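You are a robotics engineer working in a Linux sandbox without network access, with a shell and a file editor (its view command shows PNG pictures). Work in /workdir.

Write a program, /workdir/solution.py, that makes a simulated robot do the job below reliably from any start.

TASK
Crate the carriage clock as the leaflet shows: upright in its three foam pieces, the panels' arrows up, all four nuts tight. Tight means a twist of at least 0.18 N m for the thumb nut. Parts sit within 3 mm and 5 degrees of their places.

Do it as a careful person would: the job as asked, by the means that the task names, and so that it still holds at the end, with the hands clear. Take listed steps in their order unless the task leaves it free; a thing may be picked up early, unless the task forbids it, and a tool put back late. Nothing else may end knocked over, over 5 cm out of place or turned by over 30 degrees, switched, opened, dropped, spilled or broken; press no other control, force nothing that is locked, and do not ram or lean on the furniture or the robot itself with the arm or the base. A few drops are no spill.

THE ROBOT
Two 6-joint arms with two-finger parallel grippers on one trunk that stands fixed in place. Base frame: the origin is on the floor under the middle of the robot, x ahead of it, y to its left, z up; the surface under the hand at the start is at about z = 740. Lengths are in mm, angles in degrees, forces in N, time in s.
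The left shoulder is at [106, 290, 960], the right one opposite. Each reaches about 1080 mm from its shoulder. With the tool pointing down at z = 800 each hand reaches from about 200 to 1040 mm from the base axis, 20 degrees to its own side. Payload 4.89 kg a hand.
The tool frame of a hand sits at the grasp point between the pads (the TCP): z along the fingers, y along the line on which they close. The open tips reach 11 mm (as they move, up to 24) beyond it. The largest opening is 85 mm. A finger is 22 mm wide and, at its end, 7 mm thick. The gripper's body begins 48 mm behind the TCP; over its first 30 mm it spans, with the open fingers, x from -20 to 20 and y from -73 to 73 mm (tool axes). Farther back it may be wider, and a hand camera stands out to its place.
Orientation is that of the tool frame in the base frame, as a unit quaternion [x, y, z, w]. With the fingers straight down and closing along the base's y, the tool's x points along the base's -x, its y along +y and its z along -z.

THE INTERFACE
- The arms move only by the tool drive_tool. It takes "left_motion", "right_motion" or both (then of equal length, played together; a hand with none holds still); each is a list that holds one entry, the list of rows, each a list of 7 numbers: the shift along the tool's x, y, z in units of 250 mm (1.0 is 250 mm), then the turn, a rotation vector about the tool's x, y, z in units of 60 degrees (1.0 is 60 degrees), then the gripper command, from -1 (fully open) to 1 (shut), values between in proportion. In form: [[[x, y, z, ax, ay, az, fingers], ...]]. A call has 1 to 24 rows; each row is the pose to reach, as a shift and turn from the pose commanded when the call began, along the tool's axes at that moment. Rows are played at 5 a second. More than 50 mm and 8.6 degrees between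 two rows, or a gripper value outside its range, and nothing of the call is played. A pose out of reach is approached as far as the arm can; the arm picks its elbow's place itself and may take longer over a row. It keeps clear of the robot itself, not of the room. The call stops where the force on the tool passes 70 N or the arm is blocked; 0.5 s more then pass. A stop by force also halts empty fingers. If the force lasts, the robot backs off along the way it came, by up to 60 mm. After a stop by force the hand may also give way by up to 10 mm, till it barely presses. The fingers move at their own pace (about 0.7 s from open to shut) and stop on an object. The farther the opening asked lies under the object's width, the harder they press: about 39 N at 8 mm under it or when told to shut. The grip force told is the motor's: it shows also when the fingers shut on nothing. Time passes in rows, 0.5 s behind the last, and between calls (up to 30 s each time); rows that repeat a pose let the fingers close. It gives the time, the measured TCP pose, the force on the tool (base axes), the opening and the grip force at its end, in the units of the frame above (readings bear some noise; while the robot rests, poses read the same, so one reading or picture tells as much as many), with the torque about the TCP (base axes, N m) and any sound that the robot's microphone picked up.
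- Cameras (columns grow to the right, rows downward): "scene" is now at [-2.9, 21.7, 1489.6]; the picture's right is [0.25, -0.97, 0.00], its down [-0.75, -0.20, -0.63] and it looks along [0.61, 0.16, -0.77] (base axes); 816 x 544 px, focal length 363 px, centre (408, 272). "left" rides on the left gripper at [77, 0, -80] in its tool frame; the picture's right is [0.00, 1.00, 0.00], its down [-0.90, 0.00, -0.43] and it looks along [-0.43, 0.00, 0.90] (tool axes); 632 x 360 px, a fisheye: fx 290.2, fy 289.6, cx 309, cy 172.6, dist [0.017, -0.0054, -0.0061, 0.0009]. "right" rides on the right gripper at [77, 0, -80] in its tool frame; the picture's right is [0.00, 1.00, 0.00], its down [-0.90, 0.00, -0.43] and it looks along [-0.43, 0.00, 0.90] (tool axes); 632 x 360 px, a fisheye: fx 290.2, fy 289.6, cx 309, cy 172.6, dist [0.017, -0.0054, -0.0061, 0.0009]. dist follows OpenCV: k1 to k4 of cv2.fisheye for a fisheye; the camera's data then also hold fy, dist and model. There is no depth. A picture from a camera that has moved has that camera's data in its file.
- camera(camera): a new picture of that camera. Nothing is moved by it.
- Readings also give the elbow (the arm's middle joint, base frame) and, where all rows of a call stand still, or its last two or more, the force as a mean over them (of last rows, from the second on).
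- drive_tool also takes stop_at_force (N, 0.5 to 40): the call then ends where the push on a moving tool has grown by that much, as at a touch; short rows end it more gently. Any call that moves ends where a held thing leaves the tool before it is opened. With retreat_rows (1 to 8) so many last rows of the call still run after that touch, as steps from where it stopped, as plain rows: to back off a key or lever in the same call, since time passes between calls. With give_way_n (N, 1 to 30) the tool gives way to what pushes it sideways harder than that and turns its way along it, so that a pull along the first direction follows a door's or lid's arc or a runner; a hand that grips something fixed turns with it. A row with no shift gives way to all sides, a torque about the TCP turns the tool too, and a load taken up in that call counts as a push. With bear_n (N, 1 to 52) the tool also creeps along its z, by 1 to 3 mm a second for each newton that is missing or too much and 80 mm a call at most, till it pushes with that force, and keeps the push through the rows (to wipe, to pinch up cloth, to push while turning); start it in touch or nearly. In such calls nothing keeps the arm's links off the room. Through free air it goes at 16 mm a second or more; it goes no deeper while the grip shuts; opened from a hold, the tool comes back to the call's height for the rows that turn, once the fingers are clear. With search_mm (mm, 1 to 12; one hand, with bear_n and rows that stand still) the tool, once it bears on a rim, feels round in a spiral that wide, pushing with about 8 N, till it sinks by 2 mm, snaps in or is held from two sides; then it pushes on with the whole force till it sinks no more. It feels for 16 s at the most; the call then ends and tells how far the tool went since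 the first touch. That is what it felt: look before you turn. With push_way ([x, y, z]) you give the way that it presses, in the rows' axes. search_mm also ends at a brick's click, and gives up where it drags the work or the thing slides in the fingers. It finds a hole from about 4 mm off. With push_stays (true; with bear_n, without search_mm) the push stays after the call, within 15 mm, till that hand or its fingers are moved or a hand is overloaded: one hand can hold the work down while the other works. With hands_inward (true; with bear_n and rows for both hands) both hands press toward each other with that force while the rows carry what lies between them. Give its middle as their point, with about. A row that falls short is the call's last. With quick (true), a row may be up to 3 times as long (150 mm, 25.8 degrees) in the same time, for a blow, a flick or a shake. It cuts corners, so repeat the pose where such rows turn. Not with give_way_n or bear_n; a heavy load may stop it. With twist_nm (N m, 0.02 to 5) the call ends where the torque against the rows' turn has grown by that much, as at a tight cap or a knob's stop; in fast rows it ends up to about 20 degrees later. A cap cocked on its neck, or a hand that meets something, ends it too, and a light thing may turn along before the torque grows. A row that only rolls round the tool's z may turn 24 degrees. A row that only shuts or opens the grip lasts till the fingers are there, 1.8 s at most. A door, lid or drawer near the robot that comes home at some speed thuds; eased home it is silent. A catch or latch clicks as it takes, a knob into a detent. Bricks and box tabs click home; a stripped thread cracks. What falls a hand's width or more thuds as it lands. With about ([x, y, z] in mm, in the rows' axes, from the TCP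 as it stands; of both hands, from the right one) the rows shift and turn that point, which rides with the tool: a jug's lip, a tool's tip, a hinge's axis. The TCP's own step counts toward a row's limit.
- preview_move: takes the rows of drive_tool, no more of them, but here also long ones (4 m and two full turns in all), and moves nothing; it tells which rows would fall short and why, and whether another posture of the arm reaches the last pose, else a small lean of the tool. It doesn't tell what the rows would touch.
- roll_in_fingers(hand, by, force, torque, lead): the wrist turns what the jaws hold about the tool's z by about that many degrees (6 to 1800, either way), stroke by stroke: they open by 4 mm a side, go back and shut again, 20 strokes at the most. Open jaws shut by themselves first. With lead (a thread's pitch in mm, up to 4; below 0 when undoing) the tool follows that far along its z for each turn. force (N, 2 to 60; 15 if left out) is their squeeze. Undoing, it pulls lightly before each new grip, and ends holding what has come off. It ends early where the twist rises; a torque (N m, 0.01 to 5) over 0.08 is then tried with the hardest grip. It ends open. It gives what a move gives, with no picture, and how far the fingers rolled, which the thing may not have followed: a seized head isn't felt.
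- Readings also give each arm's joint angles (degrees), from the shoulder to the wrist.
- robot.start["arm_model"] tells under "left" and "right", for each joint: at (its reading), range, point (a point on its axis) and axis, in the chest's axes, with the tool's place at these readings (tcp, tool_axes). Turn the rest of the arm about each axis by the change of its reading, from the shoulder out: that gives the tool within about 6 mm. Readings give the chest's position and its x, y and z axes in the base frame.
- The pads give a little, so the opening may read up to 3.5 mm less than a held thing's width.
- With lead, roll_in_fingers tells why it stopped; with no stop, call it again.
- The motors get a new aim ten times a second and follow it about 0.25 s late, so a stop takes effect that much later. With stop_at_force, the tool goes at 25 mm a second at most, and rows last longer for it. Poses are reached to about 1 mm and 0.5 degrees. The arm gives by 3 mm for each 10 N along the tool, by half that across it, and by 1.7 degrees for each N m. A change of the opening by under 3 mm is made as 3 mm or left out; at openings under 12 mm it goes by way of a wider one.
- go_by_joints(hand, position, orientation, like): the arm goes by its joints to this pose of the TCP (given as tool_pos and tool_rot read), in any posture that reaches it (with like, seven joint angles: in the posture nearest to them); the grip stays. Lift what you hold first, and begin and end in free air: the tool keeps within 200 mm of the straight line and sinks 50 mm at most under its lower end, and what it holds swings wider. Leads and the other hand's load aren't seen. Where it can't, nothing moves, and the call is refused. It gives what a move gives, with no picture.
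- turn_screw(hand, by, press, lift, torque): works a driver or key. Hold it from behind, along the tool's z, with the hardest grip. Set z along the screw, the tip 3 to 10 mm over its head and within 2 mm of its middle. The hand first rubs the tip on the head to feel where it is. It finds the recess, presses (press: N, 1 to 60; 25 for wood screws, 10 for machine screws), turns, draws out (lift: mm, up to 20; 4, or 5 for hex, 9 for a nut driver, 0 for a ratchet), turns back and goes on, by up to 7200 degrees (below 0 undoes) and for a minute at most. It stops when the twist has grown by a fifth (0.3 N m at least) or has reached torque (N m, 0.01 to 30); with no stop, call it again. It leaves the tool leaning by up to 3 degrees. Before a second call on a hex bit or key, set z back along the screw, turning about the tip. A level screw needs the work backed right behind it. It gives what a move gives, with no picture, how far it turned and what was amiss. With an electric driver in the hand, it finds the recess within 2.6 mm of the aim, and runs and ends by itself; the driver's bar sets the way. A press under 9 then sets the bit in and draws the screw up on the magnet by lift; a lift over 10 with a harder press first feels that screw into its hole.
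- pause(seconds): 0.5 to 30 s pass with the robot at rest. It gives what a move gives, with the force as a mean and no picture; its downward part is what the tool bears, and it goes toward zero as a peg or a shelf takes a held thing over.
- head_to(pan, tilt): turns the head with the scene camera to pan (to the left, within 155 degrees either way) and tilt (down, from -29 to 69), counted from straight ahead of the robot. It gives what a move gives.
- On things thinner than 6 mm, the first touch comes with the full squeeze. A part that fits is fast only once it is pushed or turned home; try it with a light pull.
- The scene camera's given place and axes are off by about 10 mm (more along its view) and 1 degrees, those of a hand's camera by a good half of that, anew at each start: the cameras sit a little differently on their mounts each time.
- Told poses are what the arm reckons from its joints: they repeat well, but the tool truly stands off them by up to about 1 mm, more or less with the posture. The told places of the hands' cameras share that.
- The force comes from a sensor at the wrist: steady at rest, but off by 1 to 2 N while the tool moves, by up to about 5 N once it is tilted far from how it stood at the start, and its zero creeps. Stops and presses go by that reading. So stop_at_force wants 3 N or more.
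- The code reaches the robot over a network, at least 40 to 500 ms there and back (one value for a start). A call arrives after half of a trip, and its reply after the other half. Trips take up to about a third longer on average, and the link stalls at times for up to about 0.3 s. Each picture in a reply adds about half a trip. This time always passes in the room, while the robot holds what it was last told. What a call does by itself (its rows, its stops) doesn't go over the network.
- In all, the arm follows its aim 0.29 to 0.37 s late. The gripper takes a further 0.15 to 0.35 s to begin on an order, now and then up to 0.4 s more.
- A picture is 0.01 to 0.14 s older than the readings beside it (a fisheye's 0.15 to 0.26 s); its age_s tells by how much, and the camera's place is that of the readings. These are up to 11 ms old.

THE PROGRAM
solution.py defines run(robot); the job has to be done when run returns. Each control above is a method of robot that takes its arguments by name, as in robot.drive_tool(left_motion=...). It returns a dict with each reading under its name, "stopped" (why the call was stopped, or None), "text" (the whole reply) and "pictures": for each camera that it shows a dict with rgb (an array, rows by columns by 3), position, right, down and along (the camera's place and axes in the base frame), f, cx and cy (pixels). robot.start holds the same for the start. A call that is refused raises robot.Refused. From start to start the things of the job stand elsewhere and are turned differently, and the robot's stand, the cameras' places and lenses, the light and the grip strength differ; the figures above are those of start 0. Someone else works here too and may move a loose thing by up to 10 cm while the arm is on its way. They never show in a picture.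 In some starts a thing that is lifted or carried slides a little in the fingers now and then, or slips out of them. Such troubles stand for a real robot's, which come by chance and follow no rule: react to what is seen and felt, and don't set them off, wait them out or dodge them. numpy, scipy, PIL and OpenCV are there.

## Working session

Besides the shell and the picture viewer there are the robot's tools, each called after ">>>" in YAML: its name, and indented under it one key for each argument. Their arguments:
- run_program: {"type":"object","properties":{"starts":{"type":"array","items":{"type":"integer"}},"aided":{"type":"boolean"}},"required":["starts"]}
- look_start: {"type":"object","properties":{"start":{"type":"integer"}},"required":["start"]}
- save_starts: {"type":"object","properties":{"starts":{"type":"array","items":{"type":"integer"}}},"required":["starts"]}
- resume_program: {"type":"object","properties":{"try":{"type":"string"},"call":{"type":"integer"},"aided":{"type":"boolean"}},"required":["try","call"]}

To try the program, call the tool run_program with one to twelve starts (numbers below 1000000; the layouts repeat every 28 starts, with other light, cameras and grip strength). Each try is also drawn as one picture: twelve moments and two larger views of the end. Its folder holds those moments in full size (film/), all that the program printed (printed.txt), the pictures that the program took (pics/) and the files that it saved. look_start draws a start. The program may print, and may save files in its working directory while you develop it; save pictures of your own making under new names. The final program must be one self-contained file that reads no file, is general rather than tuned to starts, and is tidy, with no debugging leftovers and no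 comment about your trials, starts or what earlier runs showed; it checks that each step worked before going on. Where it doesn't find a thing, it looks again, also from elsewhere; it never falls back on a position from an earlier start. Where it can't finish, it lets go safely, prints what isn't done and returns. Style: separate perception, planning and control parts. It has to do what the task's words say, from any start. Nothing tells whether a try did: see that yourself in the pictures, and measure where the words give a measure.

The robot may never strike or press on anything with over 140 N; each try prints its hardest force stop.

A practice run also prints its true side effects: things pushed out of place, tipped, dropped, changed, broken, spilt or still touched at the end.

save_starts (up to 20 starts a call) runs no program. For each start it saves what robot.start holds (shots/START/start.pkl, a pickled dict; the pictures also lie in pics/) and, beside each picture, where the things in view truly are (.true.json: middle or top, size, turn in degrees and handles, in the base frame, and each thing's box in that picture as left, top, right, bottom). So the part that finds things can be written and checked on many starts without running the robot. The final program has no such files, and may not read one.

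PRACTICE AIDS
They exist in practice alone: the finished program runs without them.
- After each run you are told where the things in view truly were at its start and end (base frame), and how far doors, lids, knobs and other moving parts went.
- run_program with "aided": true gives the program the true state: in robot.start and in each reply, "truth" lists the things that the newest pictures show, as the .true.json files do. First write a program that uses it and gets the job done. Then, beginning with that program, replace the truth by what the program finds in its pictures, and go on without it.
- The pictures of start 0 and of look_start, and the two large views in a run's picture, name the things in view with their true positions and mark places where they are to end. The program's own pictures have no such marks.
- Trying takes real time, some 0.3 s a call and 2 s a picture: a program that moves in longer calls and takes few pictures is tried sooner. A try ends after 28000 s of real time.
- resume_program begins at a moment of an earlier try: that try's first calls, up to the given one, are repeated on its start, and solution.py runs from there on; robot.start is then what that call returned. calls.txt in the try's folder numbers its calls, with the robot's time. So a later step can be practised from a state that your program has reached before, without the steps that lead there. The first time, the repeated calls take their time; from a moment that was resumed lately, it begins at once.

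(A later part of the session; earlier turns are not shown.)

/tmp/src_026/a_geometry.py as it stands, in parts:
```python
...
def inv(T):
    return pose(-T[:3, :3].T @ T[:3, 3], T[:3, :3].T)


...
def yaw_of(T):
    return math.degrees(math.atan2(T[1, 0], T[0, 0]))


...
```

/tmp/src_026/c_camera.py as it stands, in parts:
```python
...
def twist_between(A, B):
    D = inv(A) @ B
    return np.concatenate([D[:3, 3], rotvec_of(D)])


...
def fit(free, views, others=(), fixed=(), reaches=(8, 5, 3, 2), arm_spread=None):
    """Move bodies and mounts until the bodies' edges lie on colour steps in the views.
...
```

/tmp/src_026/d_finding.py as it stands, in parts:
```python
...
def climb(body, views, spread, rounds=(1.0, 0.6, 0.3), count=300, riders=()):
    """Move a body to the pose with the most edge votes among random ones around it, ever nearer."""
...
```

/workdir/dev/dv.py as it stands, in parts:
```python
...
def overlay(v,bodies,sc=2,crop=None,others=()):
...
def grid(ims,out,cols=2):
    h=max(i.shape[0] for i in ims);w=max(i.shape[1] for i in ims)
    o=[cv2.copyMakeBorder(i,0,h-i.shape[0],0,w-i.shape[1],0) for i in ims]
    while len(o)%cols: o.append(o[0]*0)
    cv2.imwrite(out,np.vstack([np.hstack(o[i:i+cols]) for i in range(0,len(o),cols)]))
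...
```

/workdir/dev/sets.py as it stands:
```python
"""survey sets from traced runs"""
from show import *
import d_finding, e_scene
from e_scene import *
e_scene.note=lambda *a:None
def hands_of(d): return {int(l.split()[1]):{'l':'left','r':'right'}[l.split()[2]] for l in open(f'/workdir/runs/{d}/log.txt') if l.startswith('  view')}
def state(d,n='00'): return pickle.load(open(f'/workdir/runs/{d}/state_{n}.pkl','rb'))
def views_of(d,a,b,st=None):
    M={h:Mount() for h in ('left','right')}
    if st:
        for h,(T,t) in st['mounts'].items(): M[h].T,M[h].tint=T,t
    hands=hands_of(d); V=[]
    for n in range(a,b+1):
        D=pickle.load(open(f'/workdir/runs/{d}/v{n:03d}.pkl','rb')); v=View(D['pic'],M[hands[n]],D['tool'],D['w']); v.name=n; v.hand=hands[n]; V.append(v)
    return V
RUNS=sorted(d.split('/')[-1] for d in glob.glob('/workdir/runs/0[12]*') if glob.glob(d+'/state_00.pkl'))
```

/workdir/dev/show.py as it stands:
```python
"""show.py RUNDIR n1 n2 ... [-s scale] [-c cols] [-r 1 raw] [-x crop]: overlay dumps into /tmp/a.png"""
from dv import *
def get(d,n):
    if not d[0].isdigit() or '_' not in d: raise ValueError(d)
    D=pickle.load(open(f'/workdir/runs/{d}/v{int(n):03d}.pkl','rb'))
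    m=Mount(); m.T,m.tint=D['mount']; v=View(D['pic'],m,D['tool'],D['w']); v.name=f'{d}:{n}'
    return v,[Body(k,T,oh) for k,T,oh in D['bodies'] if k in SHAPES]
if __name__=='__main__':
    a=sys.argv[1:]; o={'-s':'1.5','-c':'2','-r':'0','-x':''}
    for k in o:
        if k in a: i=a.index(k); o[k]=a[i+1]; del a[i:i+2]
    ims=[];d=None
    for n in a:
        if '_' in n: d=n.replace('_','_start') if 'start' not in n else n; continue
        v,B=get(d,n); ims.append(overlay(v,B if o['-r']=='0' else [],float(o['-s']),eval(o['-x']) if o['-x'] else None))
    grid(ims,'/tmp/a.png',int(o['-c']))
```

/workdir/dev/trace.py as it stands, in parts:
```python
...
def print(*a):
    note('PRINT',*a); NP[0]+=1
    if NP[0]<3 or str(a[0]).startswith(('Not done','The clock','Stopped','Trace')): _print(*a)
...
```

View /tmp/a.png

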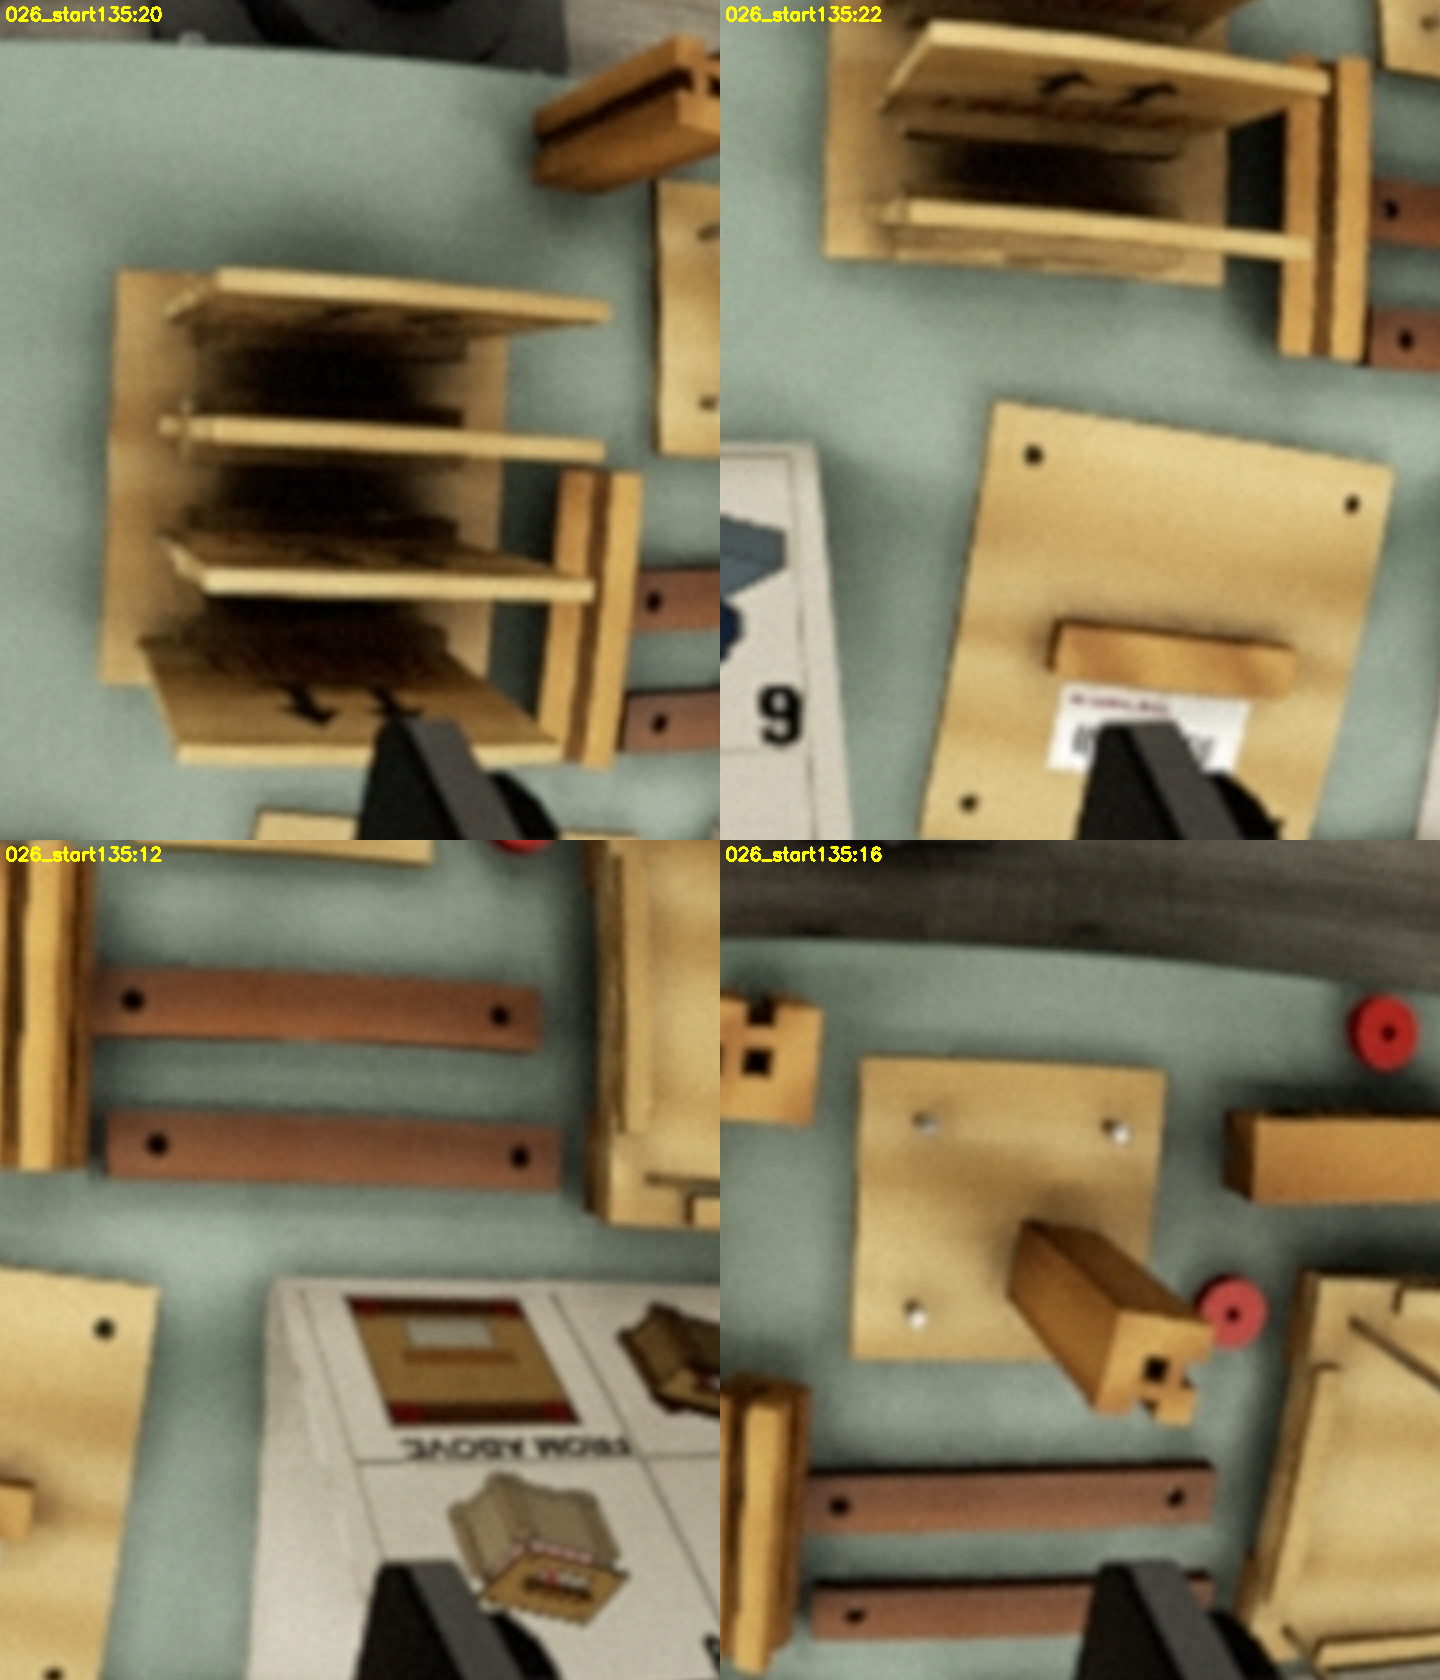

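```bash
cd /workdir; cat src/a_geometry.py | sed -n 1,163p; cat dev/ed.py; grep -n "is_upright\|stood_up" src/*.py
```

```text
import contextlib
import itertools
import math
from collections import Counter
from dataclasses import dataclass, replace
from functools import cached_property, lru_cache

import cv2
import numpy as np
from scipy import ndimage
from scipy.linalg import block_diag
from scipy.spatial import cKDTree
from scipy.spatial.transform import Rotation


# ======================================================================
# Geometry (mm and degrees; a pose is a 4 x 4 matrix)
# ======================================================================

UP = np.array([0.0, 0.0, 1.0])
DOWN = np.diag([-1.0, 1.0, -1.0])     # fingers down, camera on the robot's side


def unit(v):
    v = np.asarray(v, float)
    return v / np.maximum(np.linalg.norm(v, axis=-1, keepdims=True), 1e-9)


def spin(rotvec):
    """Rotation matrix of a rotation vector given in degrees."""
    return Rotation.from_rotvec(np.asarray(rotvec, float), degrees=True).as_matrix()


def rot_x(angle):
    c, s = math.cos(math.radians(angle)), math.sin(math.radians(angle))
    return np.array([[1.0, 0, 0], [0, c, -s], [0, s, c]])


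def rot_y(angle):
    c, s = math.cos(math.radians(angle)), math.sin(math.radians(angle))
    return np.array([[c, 0, s], [0, 1.0, 0], [-s, 0, c]])


def rot_z(angle):
    c, s = math.cos(math.radians(angle)), math.sin(math.radians(angle))
    return np.array([[c, -s, 0], [s, c, 0], [0, 0, 1.0]])


def rotvec_of(rot):
    return Rotation.from_matrix(rot[:3, :3]).as_rotvec(degrees=True)


def pose(position=(0, 0, 0), rot=None):
    T = np.eye(4)
    T[:3, 3] = position
    if rot is not None:
        T[:3, :3] = rot
    return T


def flat_pose(x, y, z, yaw=0.0):
    return pose((x, y, z), rot_z(yaw))


def inv(T):
    return pose(-T[:3, :3].T @ T[:3, 3], T[:3, :3].T)


def poses(positions, rots):
    """A stack of poses."""
    positions, rots = np.asarray(positions, float), np.asarray(rots, float)
    T = np.zeros(np.broadcast_shapes(positions.shape[:-1], rots.shape[:-2]) + (4, 4))
    T[..., :3, :3], T[..., :3, 3], T[..., 3, 3] = rots, positions, 1.0
    return T


def apply(T, points):
    return np.asarray(points, float) @ T[:3, :3].T + T[:3, 3]


def shifted(T, by):
    """The pose moved by a vector of the outer frame."""
    return pose(T[:3, 3] + np.asarray(by, float), T[:3, :3])


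def yaw_of(T):
    return math.degrees(math.atan2(T[1, 0], T[0, 0]))


def tilt_of(T):
    return math.degrees(math.acos(np.clip(T[2, 2], -1, 1)))


def stood_up(T):
    """A pose without its tilt."""
    return flat_pose(*T[:3, 3], yaw_of(T))


def wrap(angle, period=360.0):
    return (angle + period / 2) % period - period / 2


def gap(A, B):
    """Distance and angle between two poses."""
    return (float(np.linalg.norm(A[:3, 3] - B[:3, 3])),
            float(np.linalg.norm(rotvec_of(A[:3, :3].T @ B[:3, :3]))))


def blend(A, B, share):
    turn = rotvec_of(A[:3, :3].T @ B[:3, :3])
    return pose(A[:3, 3] + share * (B[:3, 3] - A[:3, 3]), A[:3, :3] @ spin(share * turn))


def frame_with_z(z, x_hint=(1.0, 0.0, 0.0)):
    """A rotation with the given z axis and its x axis nearest to the hint."""
    z = unit(z)
    x = np.asarray(x_hint, float) - z * np.dot(x_hint, z)
    if np.linalg.norm(x) < 1e-3:
        x = np.cross(z, (0.0, 1.0, 0.1))
    x = unit(x)
    return np.column_stack([x, np.cross(z, x), z])


def box_distance(points, boxes):
    """Distance of each point to the nearest of some axis-aligned boxes, negative inside."""
    middle, half = boxes.mean(1), (boxes[:, 1] - boxes[:, 0]) / 2
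    x, y, z = (np.abs(points[:, k] - middle[:, k, None]) - half[:, k, None] for k in range(3))
    outside = np.sqrt(np.maximum(x, 0) ** 2 + np.maximum(y, 0) ** 2 + np.maximum(z, 0) ** 2)
    return (outside + np.minimum(np.maximum(np.maximum(x, y), z), 0)).min(0)


def grown(boxes, margin):
    return boxes + np.array([[-margin], [margin]])


def within(points, bounds, margin):
    """Which points lie in a box, or within a margin of it."""
    inside = (points > bounds[0] - margin) & (points < bounds[1] + margin)
    return inside[:, 0] & inside[:, 1] & inside[:, 2]


def grid_points(*axes):
    return np.stack(np.meshgrid(*axes, indexing="ij"), -1).reshape(-1, len(axes))


def lean_of(tool):
    """The rotation vector that leans a tool from straight down to where it points."""
    axis = np.cross(-UP, tool[:3, 2])
    return unit(axis) * math.degrees(math.acos(np.clip(-tool[2, 2], -1, 1)))


def heading_of(tool):
    """A tool's turn about its own axis, counted like a yaw: 0 with the camera on the robot's side."""
    return yaw_of(spin(-lean_of(tool)) @ tool[:3, :3] @ DOWN)


def tool_pose(position, heading=0.0, lean=(0.0, 0.0, 0.0)):
    return pose(position, spin(lean) @ rot_z(heading) @ DOWN)


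def backed(tool, distance):
    """A tool pose drawn back along the fingers."""
    return tool @ pose((0.0, 0.0, -distance))
import re
def sub(f,a,b,n=1):
    s=open(f).read(); assert s.count(a)>=1,(f,a); open(f,'w').write(s.replace(a,b) if n==0 else s.replace(a,b,n))
def between(f,a,b,new):
    s=open(f).read(); i=s.index(a); j=s.index(b,i) if b else len(s); open(f,'w').write(s[:i]+new+s[j:])
D,E,G,H,I,J=['/workdir/src/'+n for n in ('d_finding.py','e_scene.py','g_grasps.py','h_planner.py','i_control.py','j_job.py')]
src/a_geometry.py:94:def stood_up(T):
src/d_finding.py:147:def is_upright(T):
src/d_finding.py:157:    kept = is_upright(stack) & (np.abs(misfit).min(1) < 9)
src/j_job.py:209:        in_rack = part.kind == "panel" and is_upright(part.T)
src/j_job.py:210:        free = stood_up(part.T) @ inv(part.T) @ start if in_rack else shifted(start, self.planner.way_out(part))
```

```bash
cd /workdir; W=170 dev/lg 026 115 "===== 2" | sed 's/ c\[[^]]*\]//' | head -150
```

```text
===== 2 collar call 79 t 192.7 real 531
== plan collar left slot [751 525 767] tilt 0 lean 0 heading 3 open 20 20 cost 7.55
   #80 drive l  16 t 198.2 [674.1 526.4 947.0] F[-0.4 -0.2 -0.1] w 20.4 0.1   e[-1.7 0.6 0.7] a0.4
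   #81 drive l  6 t 200.5 [751.5 525.7 899.3] F[-0.2 -0.3 -0.1] w 20.4 0.1   e[0.2 -0.1 0.5] a0.3
  view 39 l
  track collar [0.8] [-0.19 -0.31  0.29  0.09 -0.15  0.04]
   #83 drive l saf=4.0 2 t 204.4 [752.5 526.8 845.7] F[-0.1 0.1 -0.3] w 20.4 0.1   e[0.6 0.4 -0.4] a0.1
  view 40 l
  track collar [0.81] [-0.03 -0.02  0.27 -0.    0.01  0.01]
   #85 drive l saf=4.0 8 t 208.4 [751.9 525.7 804.2] F[-0.7 0.3 0.3] w 20.4 0.2   e[-0.0 -0.7 -0.2] a0.5
  short [ 0.07 -0.68  0.19 -0.1  -0.34 -0.4 ]
   #86 drive l  2 t 214.8 [751.9 525.7 804.1] F[-0.8 0.3 0.4] w 42.5 0.1   e[0.0 0.0 -0.1] a0.0
   #87 drive l saf=5.5 5 t 220.8 [751.8 526.3 928.8] F[0.2 0.5 -0.3] w 42.5 0.1   e[-0.1 0.6 0.4] a0.1
  view 41 l
  load collar [0.6  0.58 0.57 0.53 0.53 0.51 0.51 0.51 0.51] [-0.49  0.15 -1.45  0.15 -0.08  0.41]
   #89 drive l  6 t 224.0 [676.0 526.7 989.3] F[-0.4 0.3 -0.9] w 42.5 0.1   e[0.2 0.4 -0.2] a0.0
   #90 drive l  15 t 228.2 [674.1 143.8 997.2] F[-0.4 0.1 -0.3] w 42.5 0.1   e[-1.4 -0.4 1.6] a0.3
  view 42 l
  load collar [0.63 0.61 0.6  0.56 0.56 0.54 0.27 0.54 0.26] [ 0.18  0.01 -0.02  0.27  0.12  0.08]
  crate [0.7] 440 [-0.19  0.38  0.44  0.    0.07 -0.09]
  off 2.76 [  2.18   0.29 -70.96]
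   #92 drive l saf=5 3 t 233.1 [676.5 144.4 925.7] F[-0.4 -0.2 0.1] w 42.5 0.1   e[0.2 0.3 -0.5] a0.5
  view 43 l
  load collar [0.69 0.67 0.66 0.62] [ 0.02  0.02  0.04 -0.14 -0.06 -0.08]
  crate [0.67] 550 [-0.4   0.06 -0.11 -0.03 -0.02  0.16]
  off 0.66 [-0.07  0.3   0.03]
   #94 drive l saf=4.0 13 t 239.0 [676.3 144.6 868.4] F[-0.3 0.0 -0.6] w 42.5 0.1   e[-0.1 -0.1 -0.3] a0.4
  height 6.67
   #95 drive l  2 t 241.3 [676.2 144.6 868.4] F[-0.4 0.2 -0.1] w 19.7 0.0   e[-0.1 0.0 0.0] a0.6
   #96 drive l  11 t 244.6 [675.9 144.5 929.0] F[-0.2 0.5 -0.5] w 19.7 0.0   e[-0.3 -0.1 0.6] a0.5
  view 44 l
  crate [0.75] 860 [ 0.38 -0.3   0.81  0.04 -0.03  0.03]
  track collar [0.81] [ 0.05  0.18  0.12  0.27 -0.05 -0.02]
  seated collar 0.81 False [-0.23  1.02  0.    0.   -0.    0.25]
===== 3 post call 97 t 244.6 real 648
== plan post left slot [597  -6 803] tilt 0 lean 0 heading 10 open 48 48 cost 2.1
   #98 drive l  18 t 250.5 [596.5 -6.0 959.0] F[-0.1 0.4 0.2] w 47.5 0.0   e[-0.7 0.1 0.5] a0.1
  view 45 l
  track post [0.85] [-0.51 -0.36 -0.91 -0.01  0.01  0.87]
   #100 drive l saf=4.0 2 t 254.5 [597.8 -5.9 904.8] F[-0.3 0.1 0.0] w 47.5 0.1   e[0.2 -0.2 0.2] a0.4
  view 46 l
  track post [0.83] [-0.57 -0.14  0.3   0.03 -0.01 -0.32]
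   #102 drive l saf=4.0 8 t 258.5 [598.2 -4.8 862.6] F[-0.1 -0.1 -0.2] w 47.5 0.0   e[0.1 0.6 -0.3] a0.1
  short [-0.18  0.56  0.31 -0.05  0.1   0.03]
   #103 drive l  2 t 260.6 [598.2 -4.7 862.8] F[-0.4 0.0 0.0] w 30.0 40.6   e[0.0 0.1 0.2] a0.0
   #104 drive l saf=4.0 4 t 266.3 [598.1 -4.5 979.4] F[-0.4 0.6 -0.8] w 30.0 41.2   e[-0.1 0.2 0.0] a0.0
  view 47 l
  load post [0.75 0.81 0.79 0.75] [-0.38  0.06  0.2   0.38  0.19 -0.01]
   #106 drive l  19 t 272.0 [743.0 213.6 1049.4] F[-0.4 0.4 -0.6] w 30.0 40.2   e[-1.0 0.5 -0.0] a0.5
  view 48 l
  load post [0.84 0.82 0.81 0.77] [ 0.03  0.    0.    0.    0.   -0.  ]
  crate [0.8] 557 [ 0.22 -0.55  0.67  0.   -0.06  0.13]
  off 1.02 [  0.37  -0.5  -11.21]
   #108 drive l saf=5 2 t 274.5 [743.2 212.7 1038.1] F[-0.3 0.2 -0.4] w 30.0 40.8   e[-0.2 -0.4 -0.1] a0.3
  view 49 l
  load post [0.84 0.82 0.81 0.77] [ 0.03  0.   -0.    0.    0.   -0.  ]
  crate [0.79] 507 [-0.05 -0.39  0.55 -0.04 -0.06 -0.02]
  off 0.69 [-0.07  0.43 -0.08]
   #110 drive l saf=9 17 t 283.1 [743.2 213.0 915.5] F[0.2 0.3 -0.5] w 30.0 40.9   e[0.1 -0.1 -0.7] a0.3
   #111 drive l saf=9 16 t 288.0 [743.2 212.7 881.1] F[-0.6 0.7 3.1] w 30.0 41.3   e[0.1 -0.4 2.6] a0.3
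  height 0.08
   #112 drive l  2 t 290.1 [743.0 212.8 879.3] F[-0.6 0.2 -0.2] w 48.5 0.0   e[-0.2 0.1 -1.8] a0.0
   #113 drive l  11 t 293.4 [742.4 212.7 937.4] F[-0.5 0.3 -0.2] w 48.5 0.2   e[-0.6 -0.1 -1.9] a0.0
  view 50 l
  crate [0.8] 638 [-0.35 -0.22  1.2   0.02 -0.06  0.18]
  track post [0.83] [-1.06 -0.18 -1.19 -0.21  0.6   0.24]
  seated post 0.79 False [ 0.09  0.57 -0.   -0.    0.   -0.36]
===== 4 post call 114 t 293.4 real 781
== plan post left slot [594 -80 803] tilt 0 lean 0 heading -69 open 48 48 cost 4.08
   #115 drive l  19 t 299.3 [595.2 -81.4 957.7] F[-0.7 0.2 -0.2] w 48.5 0.1   e[1.1 -0.6 -0.9] a0.5
  view 51 l
  track post [0.8] [ 0.6   0.37 -0.93  0.02 -0.04  0.09]
   #117 drive l saf=4.0 2 t 303.2 [594.4 -79.7 905.0] F[-0.4 0.1 -0.3] w 48.5 0.1   e[-0.1 0.6 0.3] a0.4
  view 52 l
  track post [0.83] [-0.03 -0.05  0.26  0.02  0.01  0.23]
   #119 drive l saf=4.0 8 t 307.1 [594.7 -80.8 862.9] F[-0.4 0.3 -0.1] w 48.5 0.0   e[0.2 -0.4 -0.0] a0.3
  short [-0.49  0.03  0.04 -0.29  0.17 -0.03]
   #120 drive l  2 t 309.2 [594.7 -80.9 863.1] F[-0.6 0.4 -0.5] w 30.0 41.3   e[0.0 -0.1 0.2] a0.3
   #121 drive l saf=4.0 4 t 315.0 [594.7 -80.0 979.9] F[-0.4 -0.1 -0.7] w 30.0 40.4   e[0.0 0.9 0.1] a0.0
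  view 53 l
  load post [0.8  0.81 0.79 0.76] [-0.49  0.04 -0.13  0.15  0.37 -0.11]
   #123 drive l  18 t 320.4 [675.1 77.0 1048.5] F[-0.1 -0.1 -1.0] w 30.0 40.4   e[0.4 0.1 -1.3] a0.2
   #124 drive l  5 t 322.6 [743.6 76.7 1050.3] F[-0.8 -0.2 -0.3] w 30.0 40.7   e[0.1 -0.2 0.5] a0.6
  view 54 l
  load post [0.85 0.84 0.82 0.78] [-0.08 -0.03 -0.   -0.    0.   -0.  ]
  crate [0.76] 620 [ 0.73 -0.04  0.47 -0.01 -0.01  0.01]
  off 1.21 [ -0.16  -0.58 -12.28]
   #126 drive l saf=5 2 t 325.1 [743.4 76.7 1037.8] F[-0.9 0.1 -0.7] w 30.0 41.4   e[-0.0 0.6 -0.2] a0.3
  view 55 l
  load post [0.85 0.84 0.83 0.79] [ 0.01  0.01 -0.   -0.    0.    0.  ]
  crate [0.76] 625 [-0.16 -0.21  0.4  -0.01 -0.01 -0.28]
  off 1.42 [-0.47 -0.79  0.13]
   #128 drive l saf=9 17 t 331.8 [742.6 76.4 963.2] F[0.1 -0.2 3.0] w 30.0 41.5 r14 (left hand): TOUCH  
  height 82.27
   #129 drive l saf=9 20 t 334.2 [743.8 75.8 944.5] F[1.3 -0.5 3.5] w 30.0 41.2 r2 (left hand): TOUCH  
  height 63.57
   #130 drive l saf=9 19 t 335.5 [743.4 75.6 944.5] F[0.3 -0.5 1.6] w 30.0 41.0 r1 (left hand): TOUCH  
  height 63.57
  view 56 l
  load post [0.61 0.61 0.59 0.56 0.51 0.59 0.54 0.48 0.55] [-1.11  0.11  1.63  0.08  0.35 -0.2 ]
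   #132 drive l saf=9 9 t 338.4 [743.3 75.4 947.1] F[-0.2 -0.6 3.6] w 30.0 40.7 r5 (left hand): TOUCH  
   #133 drive l saf=9 7 t 340.1 [743.1 75.4 946.1] F[0.1 0.5 0.6] w 30.0 40.7 r4 (left hand): TOUCH  
  peck 9.1
   #134 drive l saf=9 9 t 342.4 [744.2 75.3 946.2] F[0.0 0.0 1.3] w 30.0 40.5 r6 (left hand): TOUCH  
   #135 drive l saf=9 7 t 344.8 [745.1 76.8 938.9] F[0.4 -1.2 4.9] w 30.0 40.9   e[0.7 0.5 1.9] a0.4
  peck 1.9
   #136 drive l saf=9 19 t 346.2 [745.1 76.5 938.5] F[-0.1 0.3 2.0] w 30.0 41.2 r1 (left hand): TOUCH  
  height 55.96
   #137 drive l saf=9 19 t 348.5 [744.6 76.1 925.5] F[0.7 -0.2 6.8] w 30.0 40.1 r4 (left hand): TOUCH  
  height 42.96
   #138 drive l saf=9 19 t 349.8 [744.2 76.1 925.3] F[-0.5 -0.3 5.3] w 30.0 40.5 r1 (left hand): TOUCH  
  height 42.76
  view 57 l
  load post [0.48 0.56 0.54 0.51 0.48 0.48 0.49 0.49 0.48] [-3.15  0.05  3.23 -0.03 -0.36 -0.21]
   #140 drive l saf=9 9 t 352.7 [745.5 75.6 927.1] F[-1.0 -0.6 5.9] w 30.0 40.4 r6 (left hand): TOUCH  
   #141 drive l saf=9 7 t 354.3 [745.5 75.4 927.3] F[-0.5 0.2 2.6] w 30.0 40.9 r4 (left hand): TOUCH  
  peck 9.5
   #142 drive l saf=9 9 t 356.3 [745.6 76.3 929.1] F[-0.2 -0.1 1.9] w 30.0 41.0 r5 (left hand): TOUCH  
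   #143 drive l saf=9 8 t 358.1 [745.5 76.4 928.8] F[0.0 -0.1 3.2] w 30.0 40.8 r4 (left hand): TOUCH  
  peck 11.0
   #144 drive l saf=9 9 t 360.5 [744.5 74.8 925.7] F[-0.1 0.2 3.2] w 30.0 40.7 r7 (left hand): TOUCH  
  peck 7.9
   #145 drive l saf=9 10 t 363.4 [744.7 77.5 924.6] F[0.1 -0.5 4.0] w 30.0 40.7 r9 (left hand): TOUCH  
  peck 6.8
   #146 drive l saf=9 9 t 365.5 [743.1 75.9 927.1] F[0.4 -1.1 4.7] w 30.0 41.0 r6 (left hand): TOUCH  
   #147 drive l saf=9 7 t 367.1 [743.0 76.2 927.7] F[-0.1 -0.8 5.1] w 30.0 41.0 r4 (left hand): TOUCH  
  peck 9.9
   #148 drive l saf=9 9 t 369.6 [742.6 77.2 925.2] F[0.1 -0.5 3.7] w 30.0 40.7 r8 (left hand): TOUCH  
  peck 7.4
   #149 drive l saf=9 10 t 371.5 [745.6 75.8 926.9] F[-3.5 -0.4 7.7] w 30.0 40.7 r5 (left hand): TOUCH  
   #150 drive l saf=9 7 t 373.7 [748.2 75.9 925.2] F[0.1 -0.1 4.1] w 30.5 40.6 r6 (left hand): TOUCH  
  peck 7.4
   #151 drive l saf=9 10 t 376.1 [745.1 72.9 926.7] F[-0.6 -0.2 3.2] w 30.5 40.6 r7 (left hand): TOUCH  
   #152 drive l saf=9 6 t 378.2 [744.6 73.2 923.9] F[-0.7 0.2 3.6] w 30.5 39.9 r6 (left hand): TOUCH  
  peck 6.1
   #153 drive l saf=9 10 t 380.6 [746.4 77.5 927.5] F[-0.1 -0.7 2.3] w 30.5 40.4 r7 (left hand): TOUCH  
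   #154 drive l saf=9 7 t 383.1 [746.7 79.1 923.2] F[0.1 -0.5 1.6] w 30.7 40.8 r7 (left hand): TOUCH  
  peck 5.4
   #155 drive l saf=9 10 t 386.0 [742.4 73.8 922.8] F[0.2 -0.1 1.2] w 30.7 40.4 r10 (left hand): TOUCH  
  peck 5.0
   #156 drive l saf=9 18 t 388.5 [742.4 73.8 920.6] F[0.3 -0.8 4.1] w 31.2 40.6 r6 (left hand): TOUCH  
  height 34.84
   #157 drive l saf=9 16 t 389.9 [741.9 73.9 921.3] F[-0.3 -0.4 2.6] w 31.7 40.3 r2 (left hand): TOUCH  
  height 35.54
  view 58 l
  load post [0.39 0.45 0.38 0.41 0.32 0.39 0.38 0.38 0.39] [-2.38 -0.03 -1.76  0.28 -0.52 -0.29]
   #159 drive l saf=9 9 t 392.9 [743.6 74.0 923.4] F[-0.3 -0.3 4.8] w 31.7 40.4 r6 (left hand): TOUCH  
   #160 drive l saf=9 7 t 395.4 [743.7 73.3 920.1] F[0.5 0.1 3.9] w 31.9 39.6 r7 (left hand): TOUCH  
  peck 6.3
   #161 drive l saf=9 8 t 397.8 [743.9 74.6 920.2] F[-1.6 -0.3 10.7] w 32.4 39.5 r7 (left hand): TOUCH  
```

```bash
cd /workdir; dev/py dev/show.py 026_115 55 56 57 58 -s 2.2 -x "(110,0,520,360)" -c 2; cat dev/x_spread.py; cat runs/024_start106/log.txt | sed 's/ c\[[^]]*\]//' | tail -40 | cut -c1-170
```

```text
def pack(self,slot):
    for kind,spreads in (('collar',(38,41,44,47,50,54)),('pad',(74,77,80,83)),('cradle',(41,44,47,50))):
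        slot=[s for s in self.slots if s.kind==kind][0]
        for _ in range(3):
            plan=self.planner.next_move(self.scene.loose(kind),slot,self.side)
            try: self.work_with(plan.side); self.approach(plan); break
            except Setback as e: self.recover(e,kind)
        arm=self.arm; arm.touch((backed(plan.pick,30),6),(backed(plan.pick,12),20),(plan.pick,3)); home=arm.tool
        def F():
            r=self.link.call('pause',seconds=1.0); return np.array(r.get(arm.side+'_mean force',r[arm.side+'_force']))
        for s in spreads:
            f0=F(); arm.set_opening(s); w=arm.opening; f1=F(); out=[]
            arm.touch((shifted(home,UP*15),5),force=10); f2=F()
            load=Body(kind,inv(plan.grasp.T),True); v=arm.look(); worth=self.scene.track_load(load,v,True); d=twist_between(pose(),load.T@plan.grasp.T)
            for z in (0,-2,-3.5):
                arm.touch((shifted(home,UP*z),1.5),force=20); out.append('%.1f:%.2f'%(arm.tool[2,3]-home[2,3],(F()-f2)[2]))
            note('PRINT',kind,s,'w',w,arm.opening,'ff',arm.reading('finger_force'),'weight %.2f'%(f2-f0)[2],'merit %.2f'%worth,d,out)
            arm.set_opening(plan.opening_in); arm.touch((shifted(home,UP*4),3),(home,2))
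        arm.rise(70)
    raise Unfinished('dev stop')
Job.pack=pack
PRINT cradle 44 w 44.4 48.0 ff 0.1 weight -0.72 merit 0.72 [ 0.65 -0.09 -0.72  0.38 -0.17 -0.01] ['0.8:0.46', '0.3:6.46', '0.0:8.66']
   #225 drive l  2 t 420.9 [445.3 265.5 775.8] F[-0.1 0.0 1.0] w 15.2 0.0   e[0.1 0.1 -2.4] a0.0 M [0.05, 0.0, 0.03]
   #226 drive l saf=4.0 4 t 422.8 [445.2 265.5 776.0] F[-0.4 -0.2 0.7] w 15.2 0.0 r4 (left hand): TOUCH   M [0.04, -0.04, 0.01]
   #227 pause r seconds=1.0 0 t 424.6 [399.6 -700.1 1077.5] F[0.7 -0.6 0.2] w 85.2 0.1    M [0.09, 0.1, 0.03]
   #228 drive l  2 t 429.9 [444.2 265.8 777.5] F[-1.2 -0.1 7.1] w 50.0 0.1   e[-1.0 0.3 1.4] a0.1 M [0.07, 0.01, 0.01]
   #229 pause r seconds=1.0 0 t 431.6 [399.5 -700.1 1077.5] F[0.8 -0.6 0.0] w 85.2 0.1    M [0.09, 0.11, 0.03]
   #230 drive l saf=10 4 t 434.0 [444.8 265.9 793.9] F[-1.1 -1.3 3.3] w 47.2 0.0   e[-0.4 0.5 0.7] a0.3 M [0.17, -0.04, 0.02]
   #231 pause r seconds=1.0 0 t 435.8 [399.5 -700.1 1077.5] F[0.5 -0.6 0.1] w 85.2 0.3    M [0.09, 0.07, 0.03]
  view 44 l
  load cradle [ 0.15  0.29  0.26  0.23 -0.09  0.02  0.23  0.18] [ 3.43  0.22 -8.14 -0.03 -1.87 -0.09]
   #233 drive l saf=20 10 t 440.2 [446.2 267.0 781.1] F[-0.1 3.8 10.0] w 50.8 3.9   e[1.0 1.6 2.9] a0.6 M [0.27, -0.15, 0.02]
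   #234 pause r seconds=1.0 0 t 441.9 [399.4 -700.1 1077.5] F[0.1 0.1 -0.7] w 85.2 0.0    M [0.01, 0.02, 0.01]
   #235 drive l saf=20 2 t 444.1 [445.7 266.4 777.6] F[0.9 1.7 7.0] w 48.8 2.5   e[0.5 1.0 1.4] a0.3 M [0.17, -0.14, 0.01]
   #236 pause r seconds=1.0 0 t 445.8 [399.5 -700.1 1077.5] F[-0.1 -0.1 -0.5] w 85.2 0.1    M [0.04, -0.02, 0.02]
   #237 drive l saf=20 1 t 446.9 [445.1 266.7 775.5] F[0.7 1.2 5.0] w 52.4 2.2   e[-0.1 1.3 0.8] a0.2 M [0.12, -0.09, 0.02]
   #238 pause r seconds=1.0 0 t 448.7 [399.5 -700.1 1077.5] F[0.2 0.0 -0.6] w 85.2 0.1    M [0.02, 0.03, 0.02]
PRINT cradle 47 w 50.0 52.8 ff 1.8 weight 0.55 merit 0.29 [ 3.43  0.22 -8.14 -0.03 -1.87 -0.09] ['2.9:8.50', '-0.6:3.83', '-2.7:3.28']
   #239 drive l  2 t 454.8 [444.8 266.2 775.2] F[0.3 1.3 4.8] w 26.8 7.1   e[-0.4 0.8 0.5] a0.5 M [0.05, -0.06, 0.03]
   #240 drive l saf=4.0 5 t 456.7 [444.4 265.6 782.8] F[-0.3 -1.4 3.3] w 22.0 3.4 r5 (left hand): TOUCH   M [0.04, -0.05, 0.0]
   #241 pause r seconds=1.0 0 t 458.4 [399.5 -700.1 1077.5] F[0.2 0.1 -0.5] w 85.2 0.0    M [0.01, 0.04, 0.02]
   #242 drive l  2 t 460.9 [444.9 266.2 782.5] F[-0.6 -0.8 2.4] w 52.8 0.0   e[0.6 0.8 -0.4] a0.3 M [0.12, -0.07, 0.0]
   #243 pause r seconds=1.0 0 t 462.7 [399.5 -700.1 1077.5] F[-0.1 0.0 -0.3] w 85.2 0.0    M [0.02, -0.01, 0.02]
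   #244 drive l saf=10 3 t 464.8 [445.6 265.7 792.7] F[-0.3 -0.5 1.5] w 50.4 0.6   e[0.4 0.3 -0.5] a0.3 M [0.1, -0.03, 0.01]
   #245 pause r seconds=1.0 0 t 466.6 [399.6 -700.1 1077.5] F[0.1 0.1 -0.4] w 85.2 0.1    M [0.02, 0.01, 0.01]
  view 45 l
  load cradle [0.19 0.13 0.26 0.08 0.36 0.17 0.22 0.04] [-1.69 -1.64 12.67  0.93  1.87  0.04]
   #247 drive l saf=20 10 t 469.3 [445.5 265.6 789.8] F[-0.1 -1.6 2.7] w 49.6 0.3 r6 (left hand): TOUCH   M [0.13, -0.08, 0.01]
   #248 pause r seconds=1.0 0 t 471.1 [399.5 -700.1 1077.5] F[-0.2 -0.4 -0.8] w 85.2 0.1    M [0.08, -0.03, 0.03]
   #249 drive l saf=20 10 t 474.6 [446.6 266.7 777.5] F[0.5 2.0 6.6] w 54.8 2.9   e[1.4 1.3 1.3] a0.4 M [0.16, -0.11, 0.04]
   #250 pause r seconds=1.0 0 t 476.3 [399.5 -700.1 1077.5] F[-0.3 -0.4 -0.6] w 85.2 0.0    M [0.09, -0.02, 0.02]
   #251 drive l saf=20 1 t 477.4 [445.7 266.5 775.6] F[0.4 1.1 5.4] w 55.2 2.0   e[0.5 1.1 0.9] a0.3 M [0.16, -0.14, 0.03]
   #252 pause r seconds=1.0 0 t 479.2 [399.5 -700.1 1077.5] F[-0.4 -0.1 -0.6] w 85.2 0.1    M [0.04, -0.05, 0.02]
PRINT cradle 50 w 52.8 55.2 ff 1.5 weight -2.32 merit 0.36 [-1.69 -1.64 12.67  0.93  1.87  0.04] ['11.6:1.89', '-0.7:4.89', '-2.6:4.24']
   #253 drive l  2 t 485.2 [444.9 266.0 775.4] F[-1.6 0.7 5.6] w 26.0 7.7   e[-0.3 0.6 0.7] a0.3 M [0.06, 0.01, 0.0]
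   #254 drive l saf=4.0 5 t 487.1 [445.4 265.4 782.1] F[-1.0 -1.8 3.1] w 22.4 4.4 r5 (left hand): TOUCH   M [0.06, -0.06, 0.01]
   #255 drive l  7 t 489.4 [445.6 265.5 851.3] F[-0.5 -0.6 0.3] w 15.2 0.1   e[0.2 0.1 -0.8] a0.1 M [0.07, -0.06, 0.01]
PRINT Stopped: dev stop.
   #256 drive l  18 t 493.9 [399.8 699.7 1080.5] F[-0.1 -0.9 0.0] w 15.2 0.0   e[-0.2 -0.3 0.5] a0.3 M [0.12, -0.02, 0.01]
PRINT Not done: cradle, clock, collar, post, post, post, post, panel, panel, panel, panel, pad, top, bar, bar, nut, nut, nut, nut
END t 493.9 real 1045
```

View /tmp/a.png

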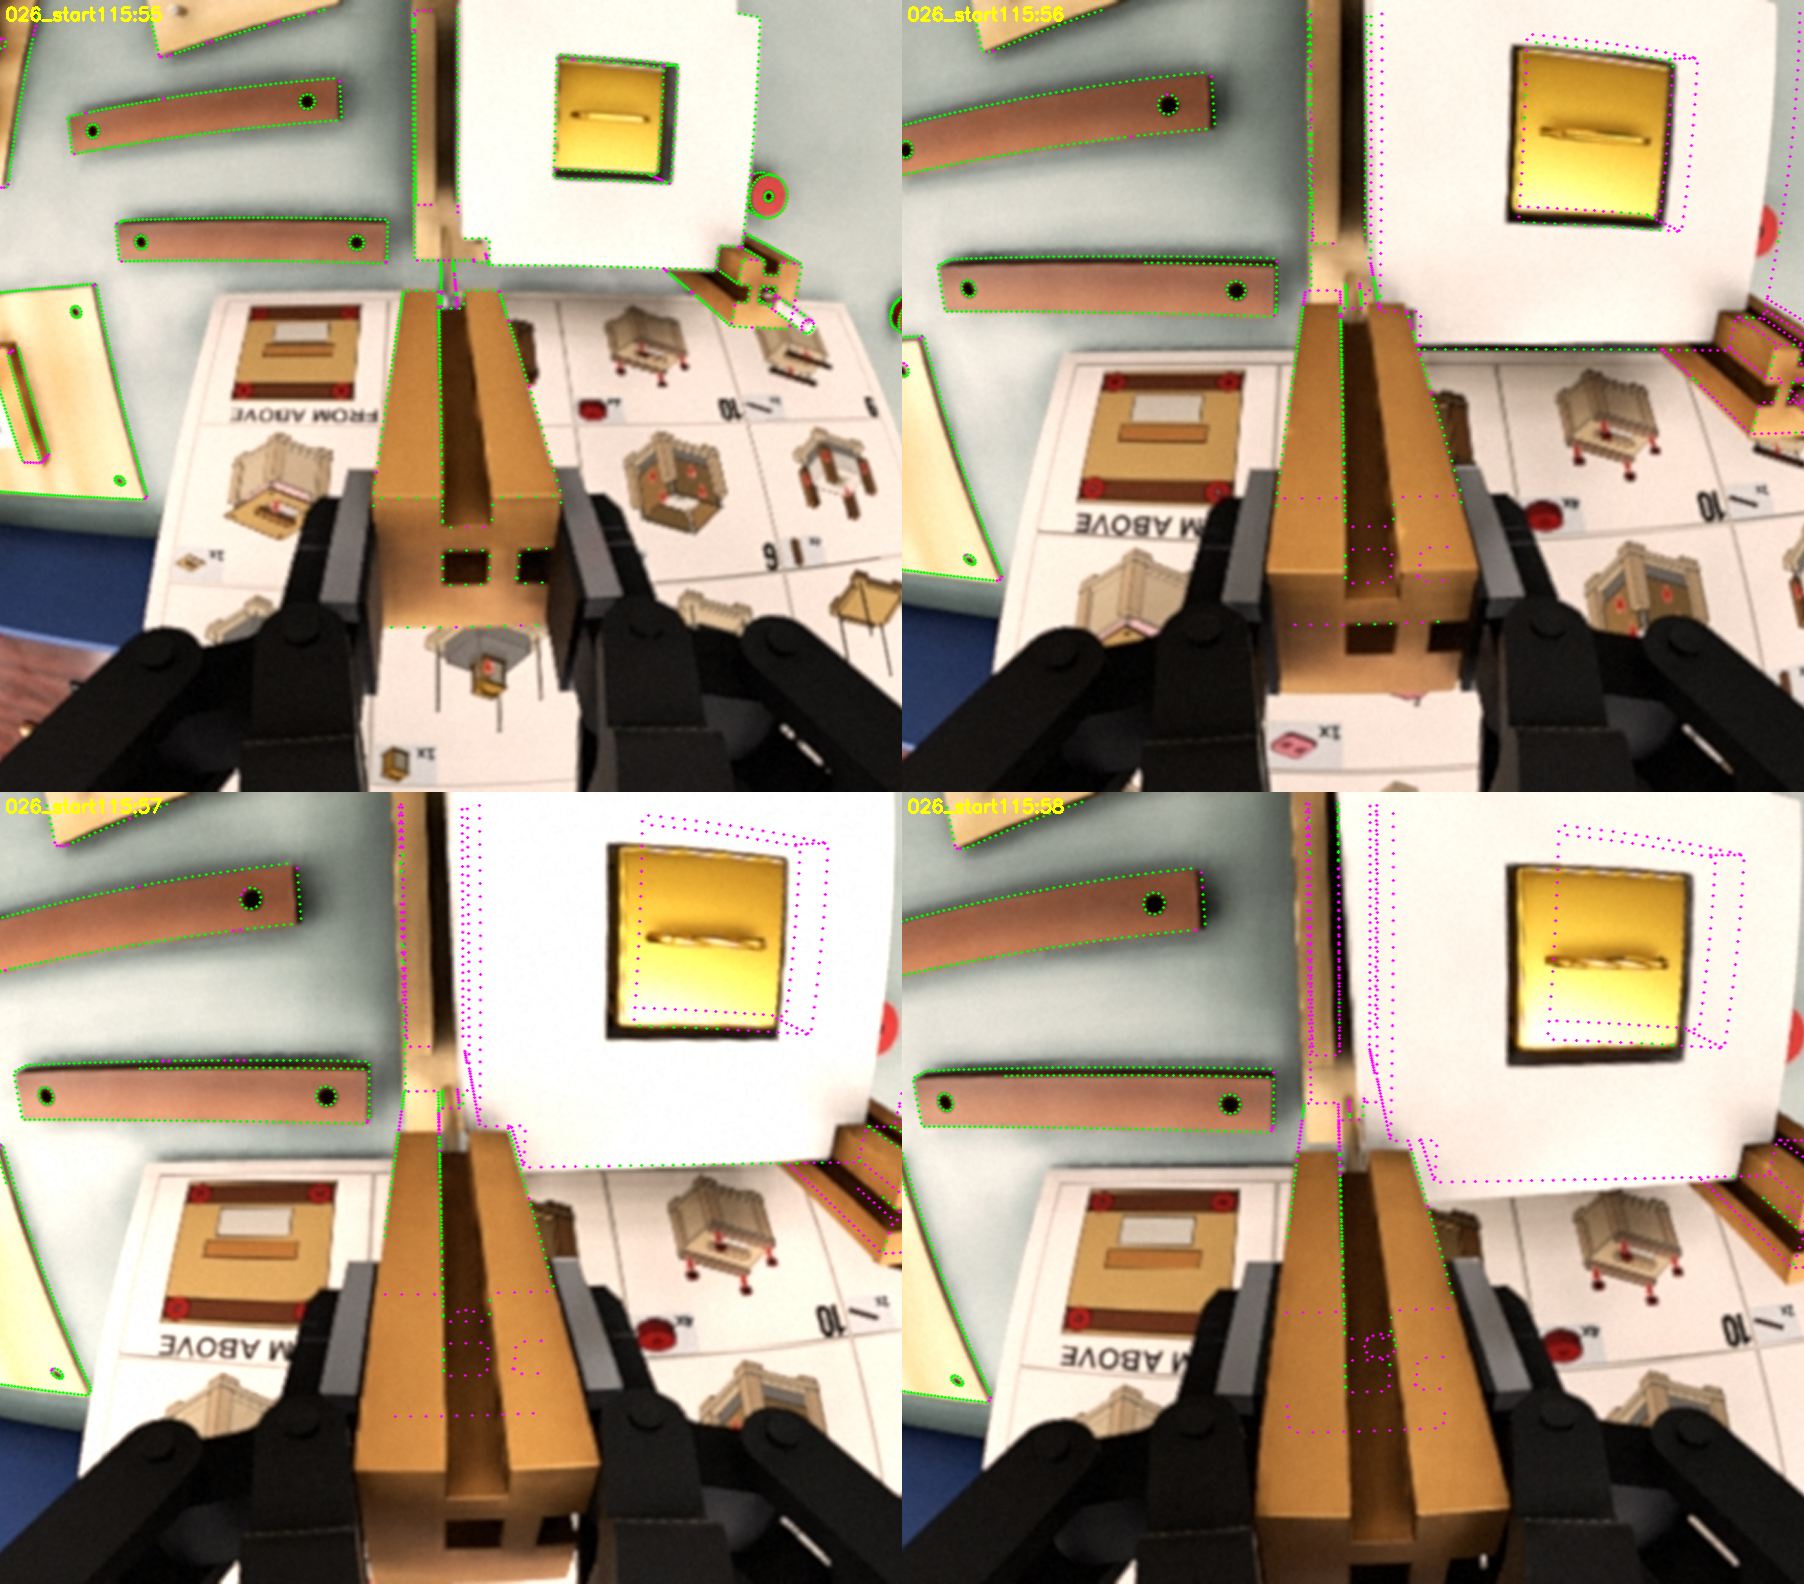

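```bash
cd /workdir; cat > /tmp/t4.py <<'E'
from sets import *
d='026_start115'
ims=[]
for n in (56,57):
    v,B=get(d,n)
    base=[b for b in B if b.kind=='base'][0]
    ins=[b for b in B if not b.on_hand and b is not base and np.linalg.norm((b.T-base.T)[:2,3])<110]
    for b in ins:
        b.T=inv(base.T)@b.T; b.sits_on=base
    T0=base.T.copy()
    climb(base,[v],np.array((4,4,3,3,3,2.)),(1.0,0.7,0.5,0.25,0.12),1500,[b for b in ins if b.kind!='cradle'])
    m=fit({base:(5,5,5,5,5,5)},[v],B,fixed=ins,reaches=(6,4,3,2))
    print(n,yaw_of(T0),np.round(twist_between(T0,base.T),2),[(b.kind,round(b.support,2)) for b in [base]+ins])
    for b in ins: b.T=b.world; b.sits_on=None
    ims.append(overlay(v,B,2.8,None))
grid(ims,'/tmp/a.png',1)
E
dev/py /tmp/t4.py
```

```text
56 -89.94294426645499 [ 0.93 14.37 -7.1   6.58  0.35  0.02] [('base', 0.58), ('cradle', 0.24), ('clock', 0.52), ('collar', 0.62), ('post', 0.29)]
57 -89.94294426645499 [ 1.58  8.06 -1.25  2.16  1.32  1.32] [('base', 0.64), ('cradle', 0.0), ('clock', 0.82), ('collar', 0.17), ('post', 0.49)]
```

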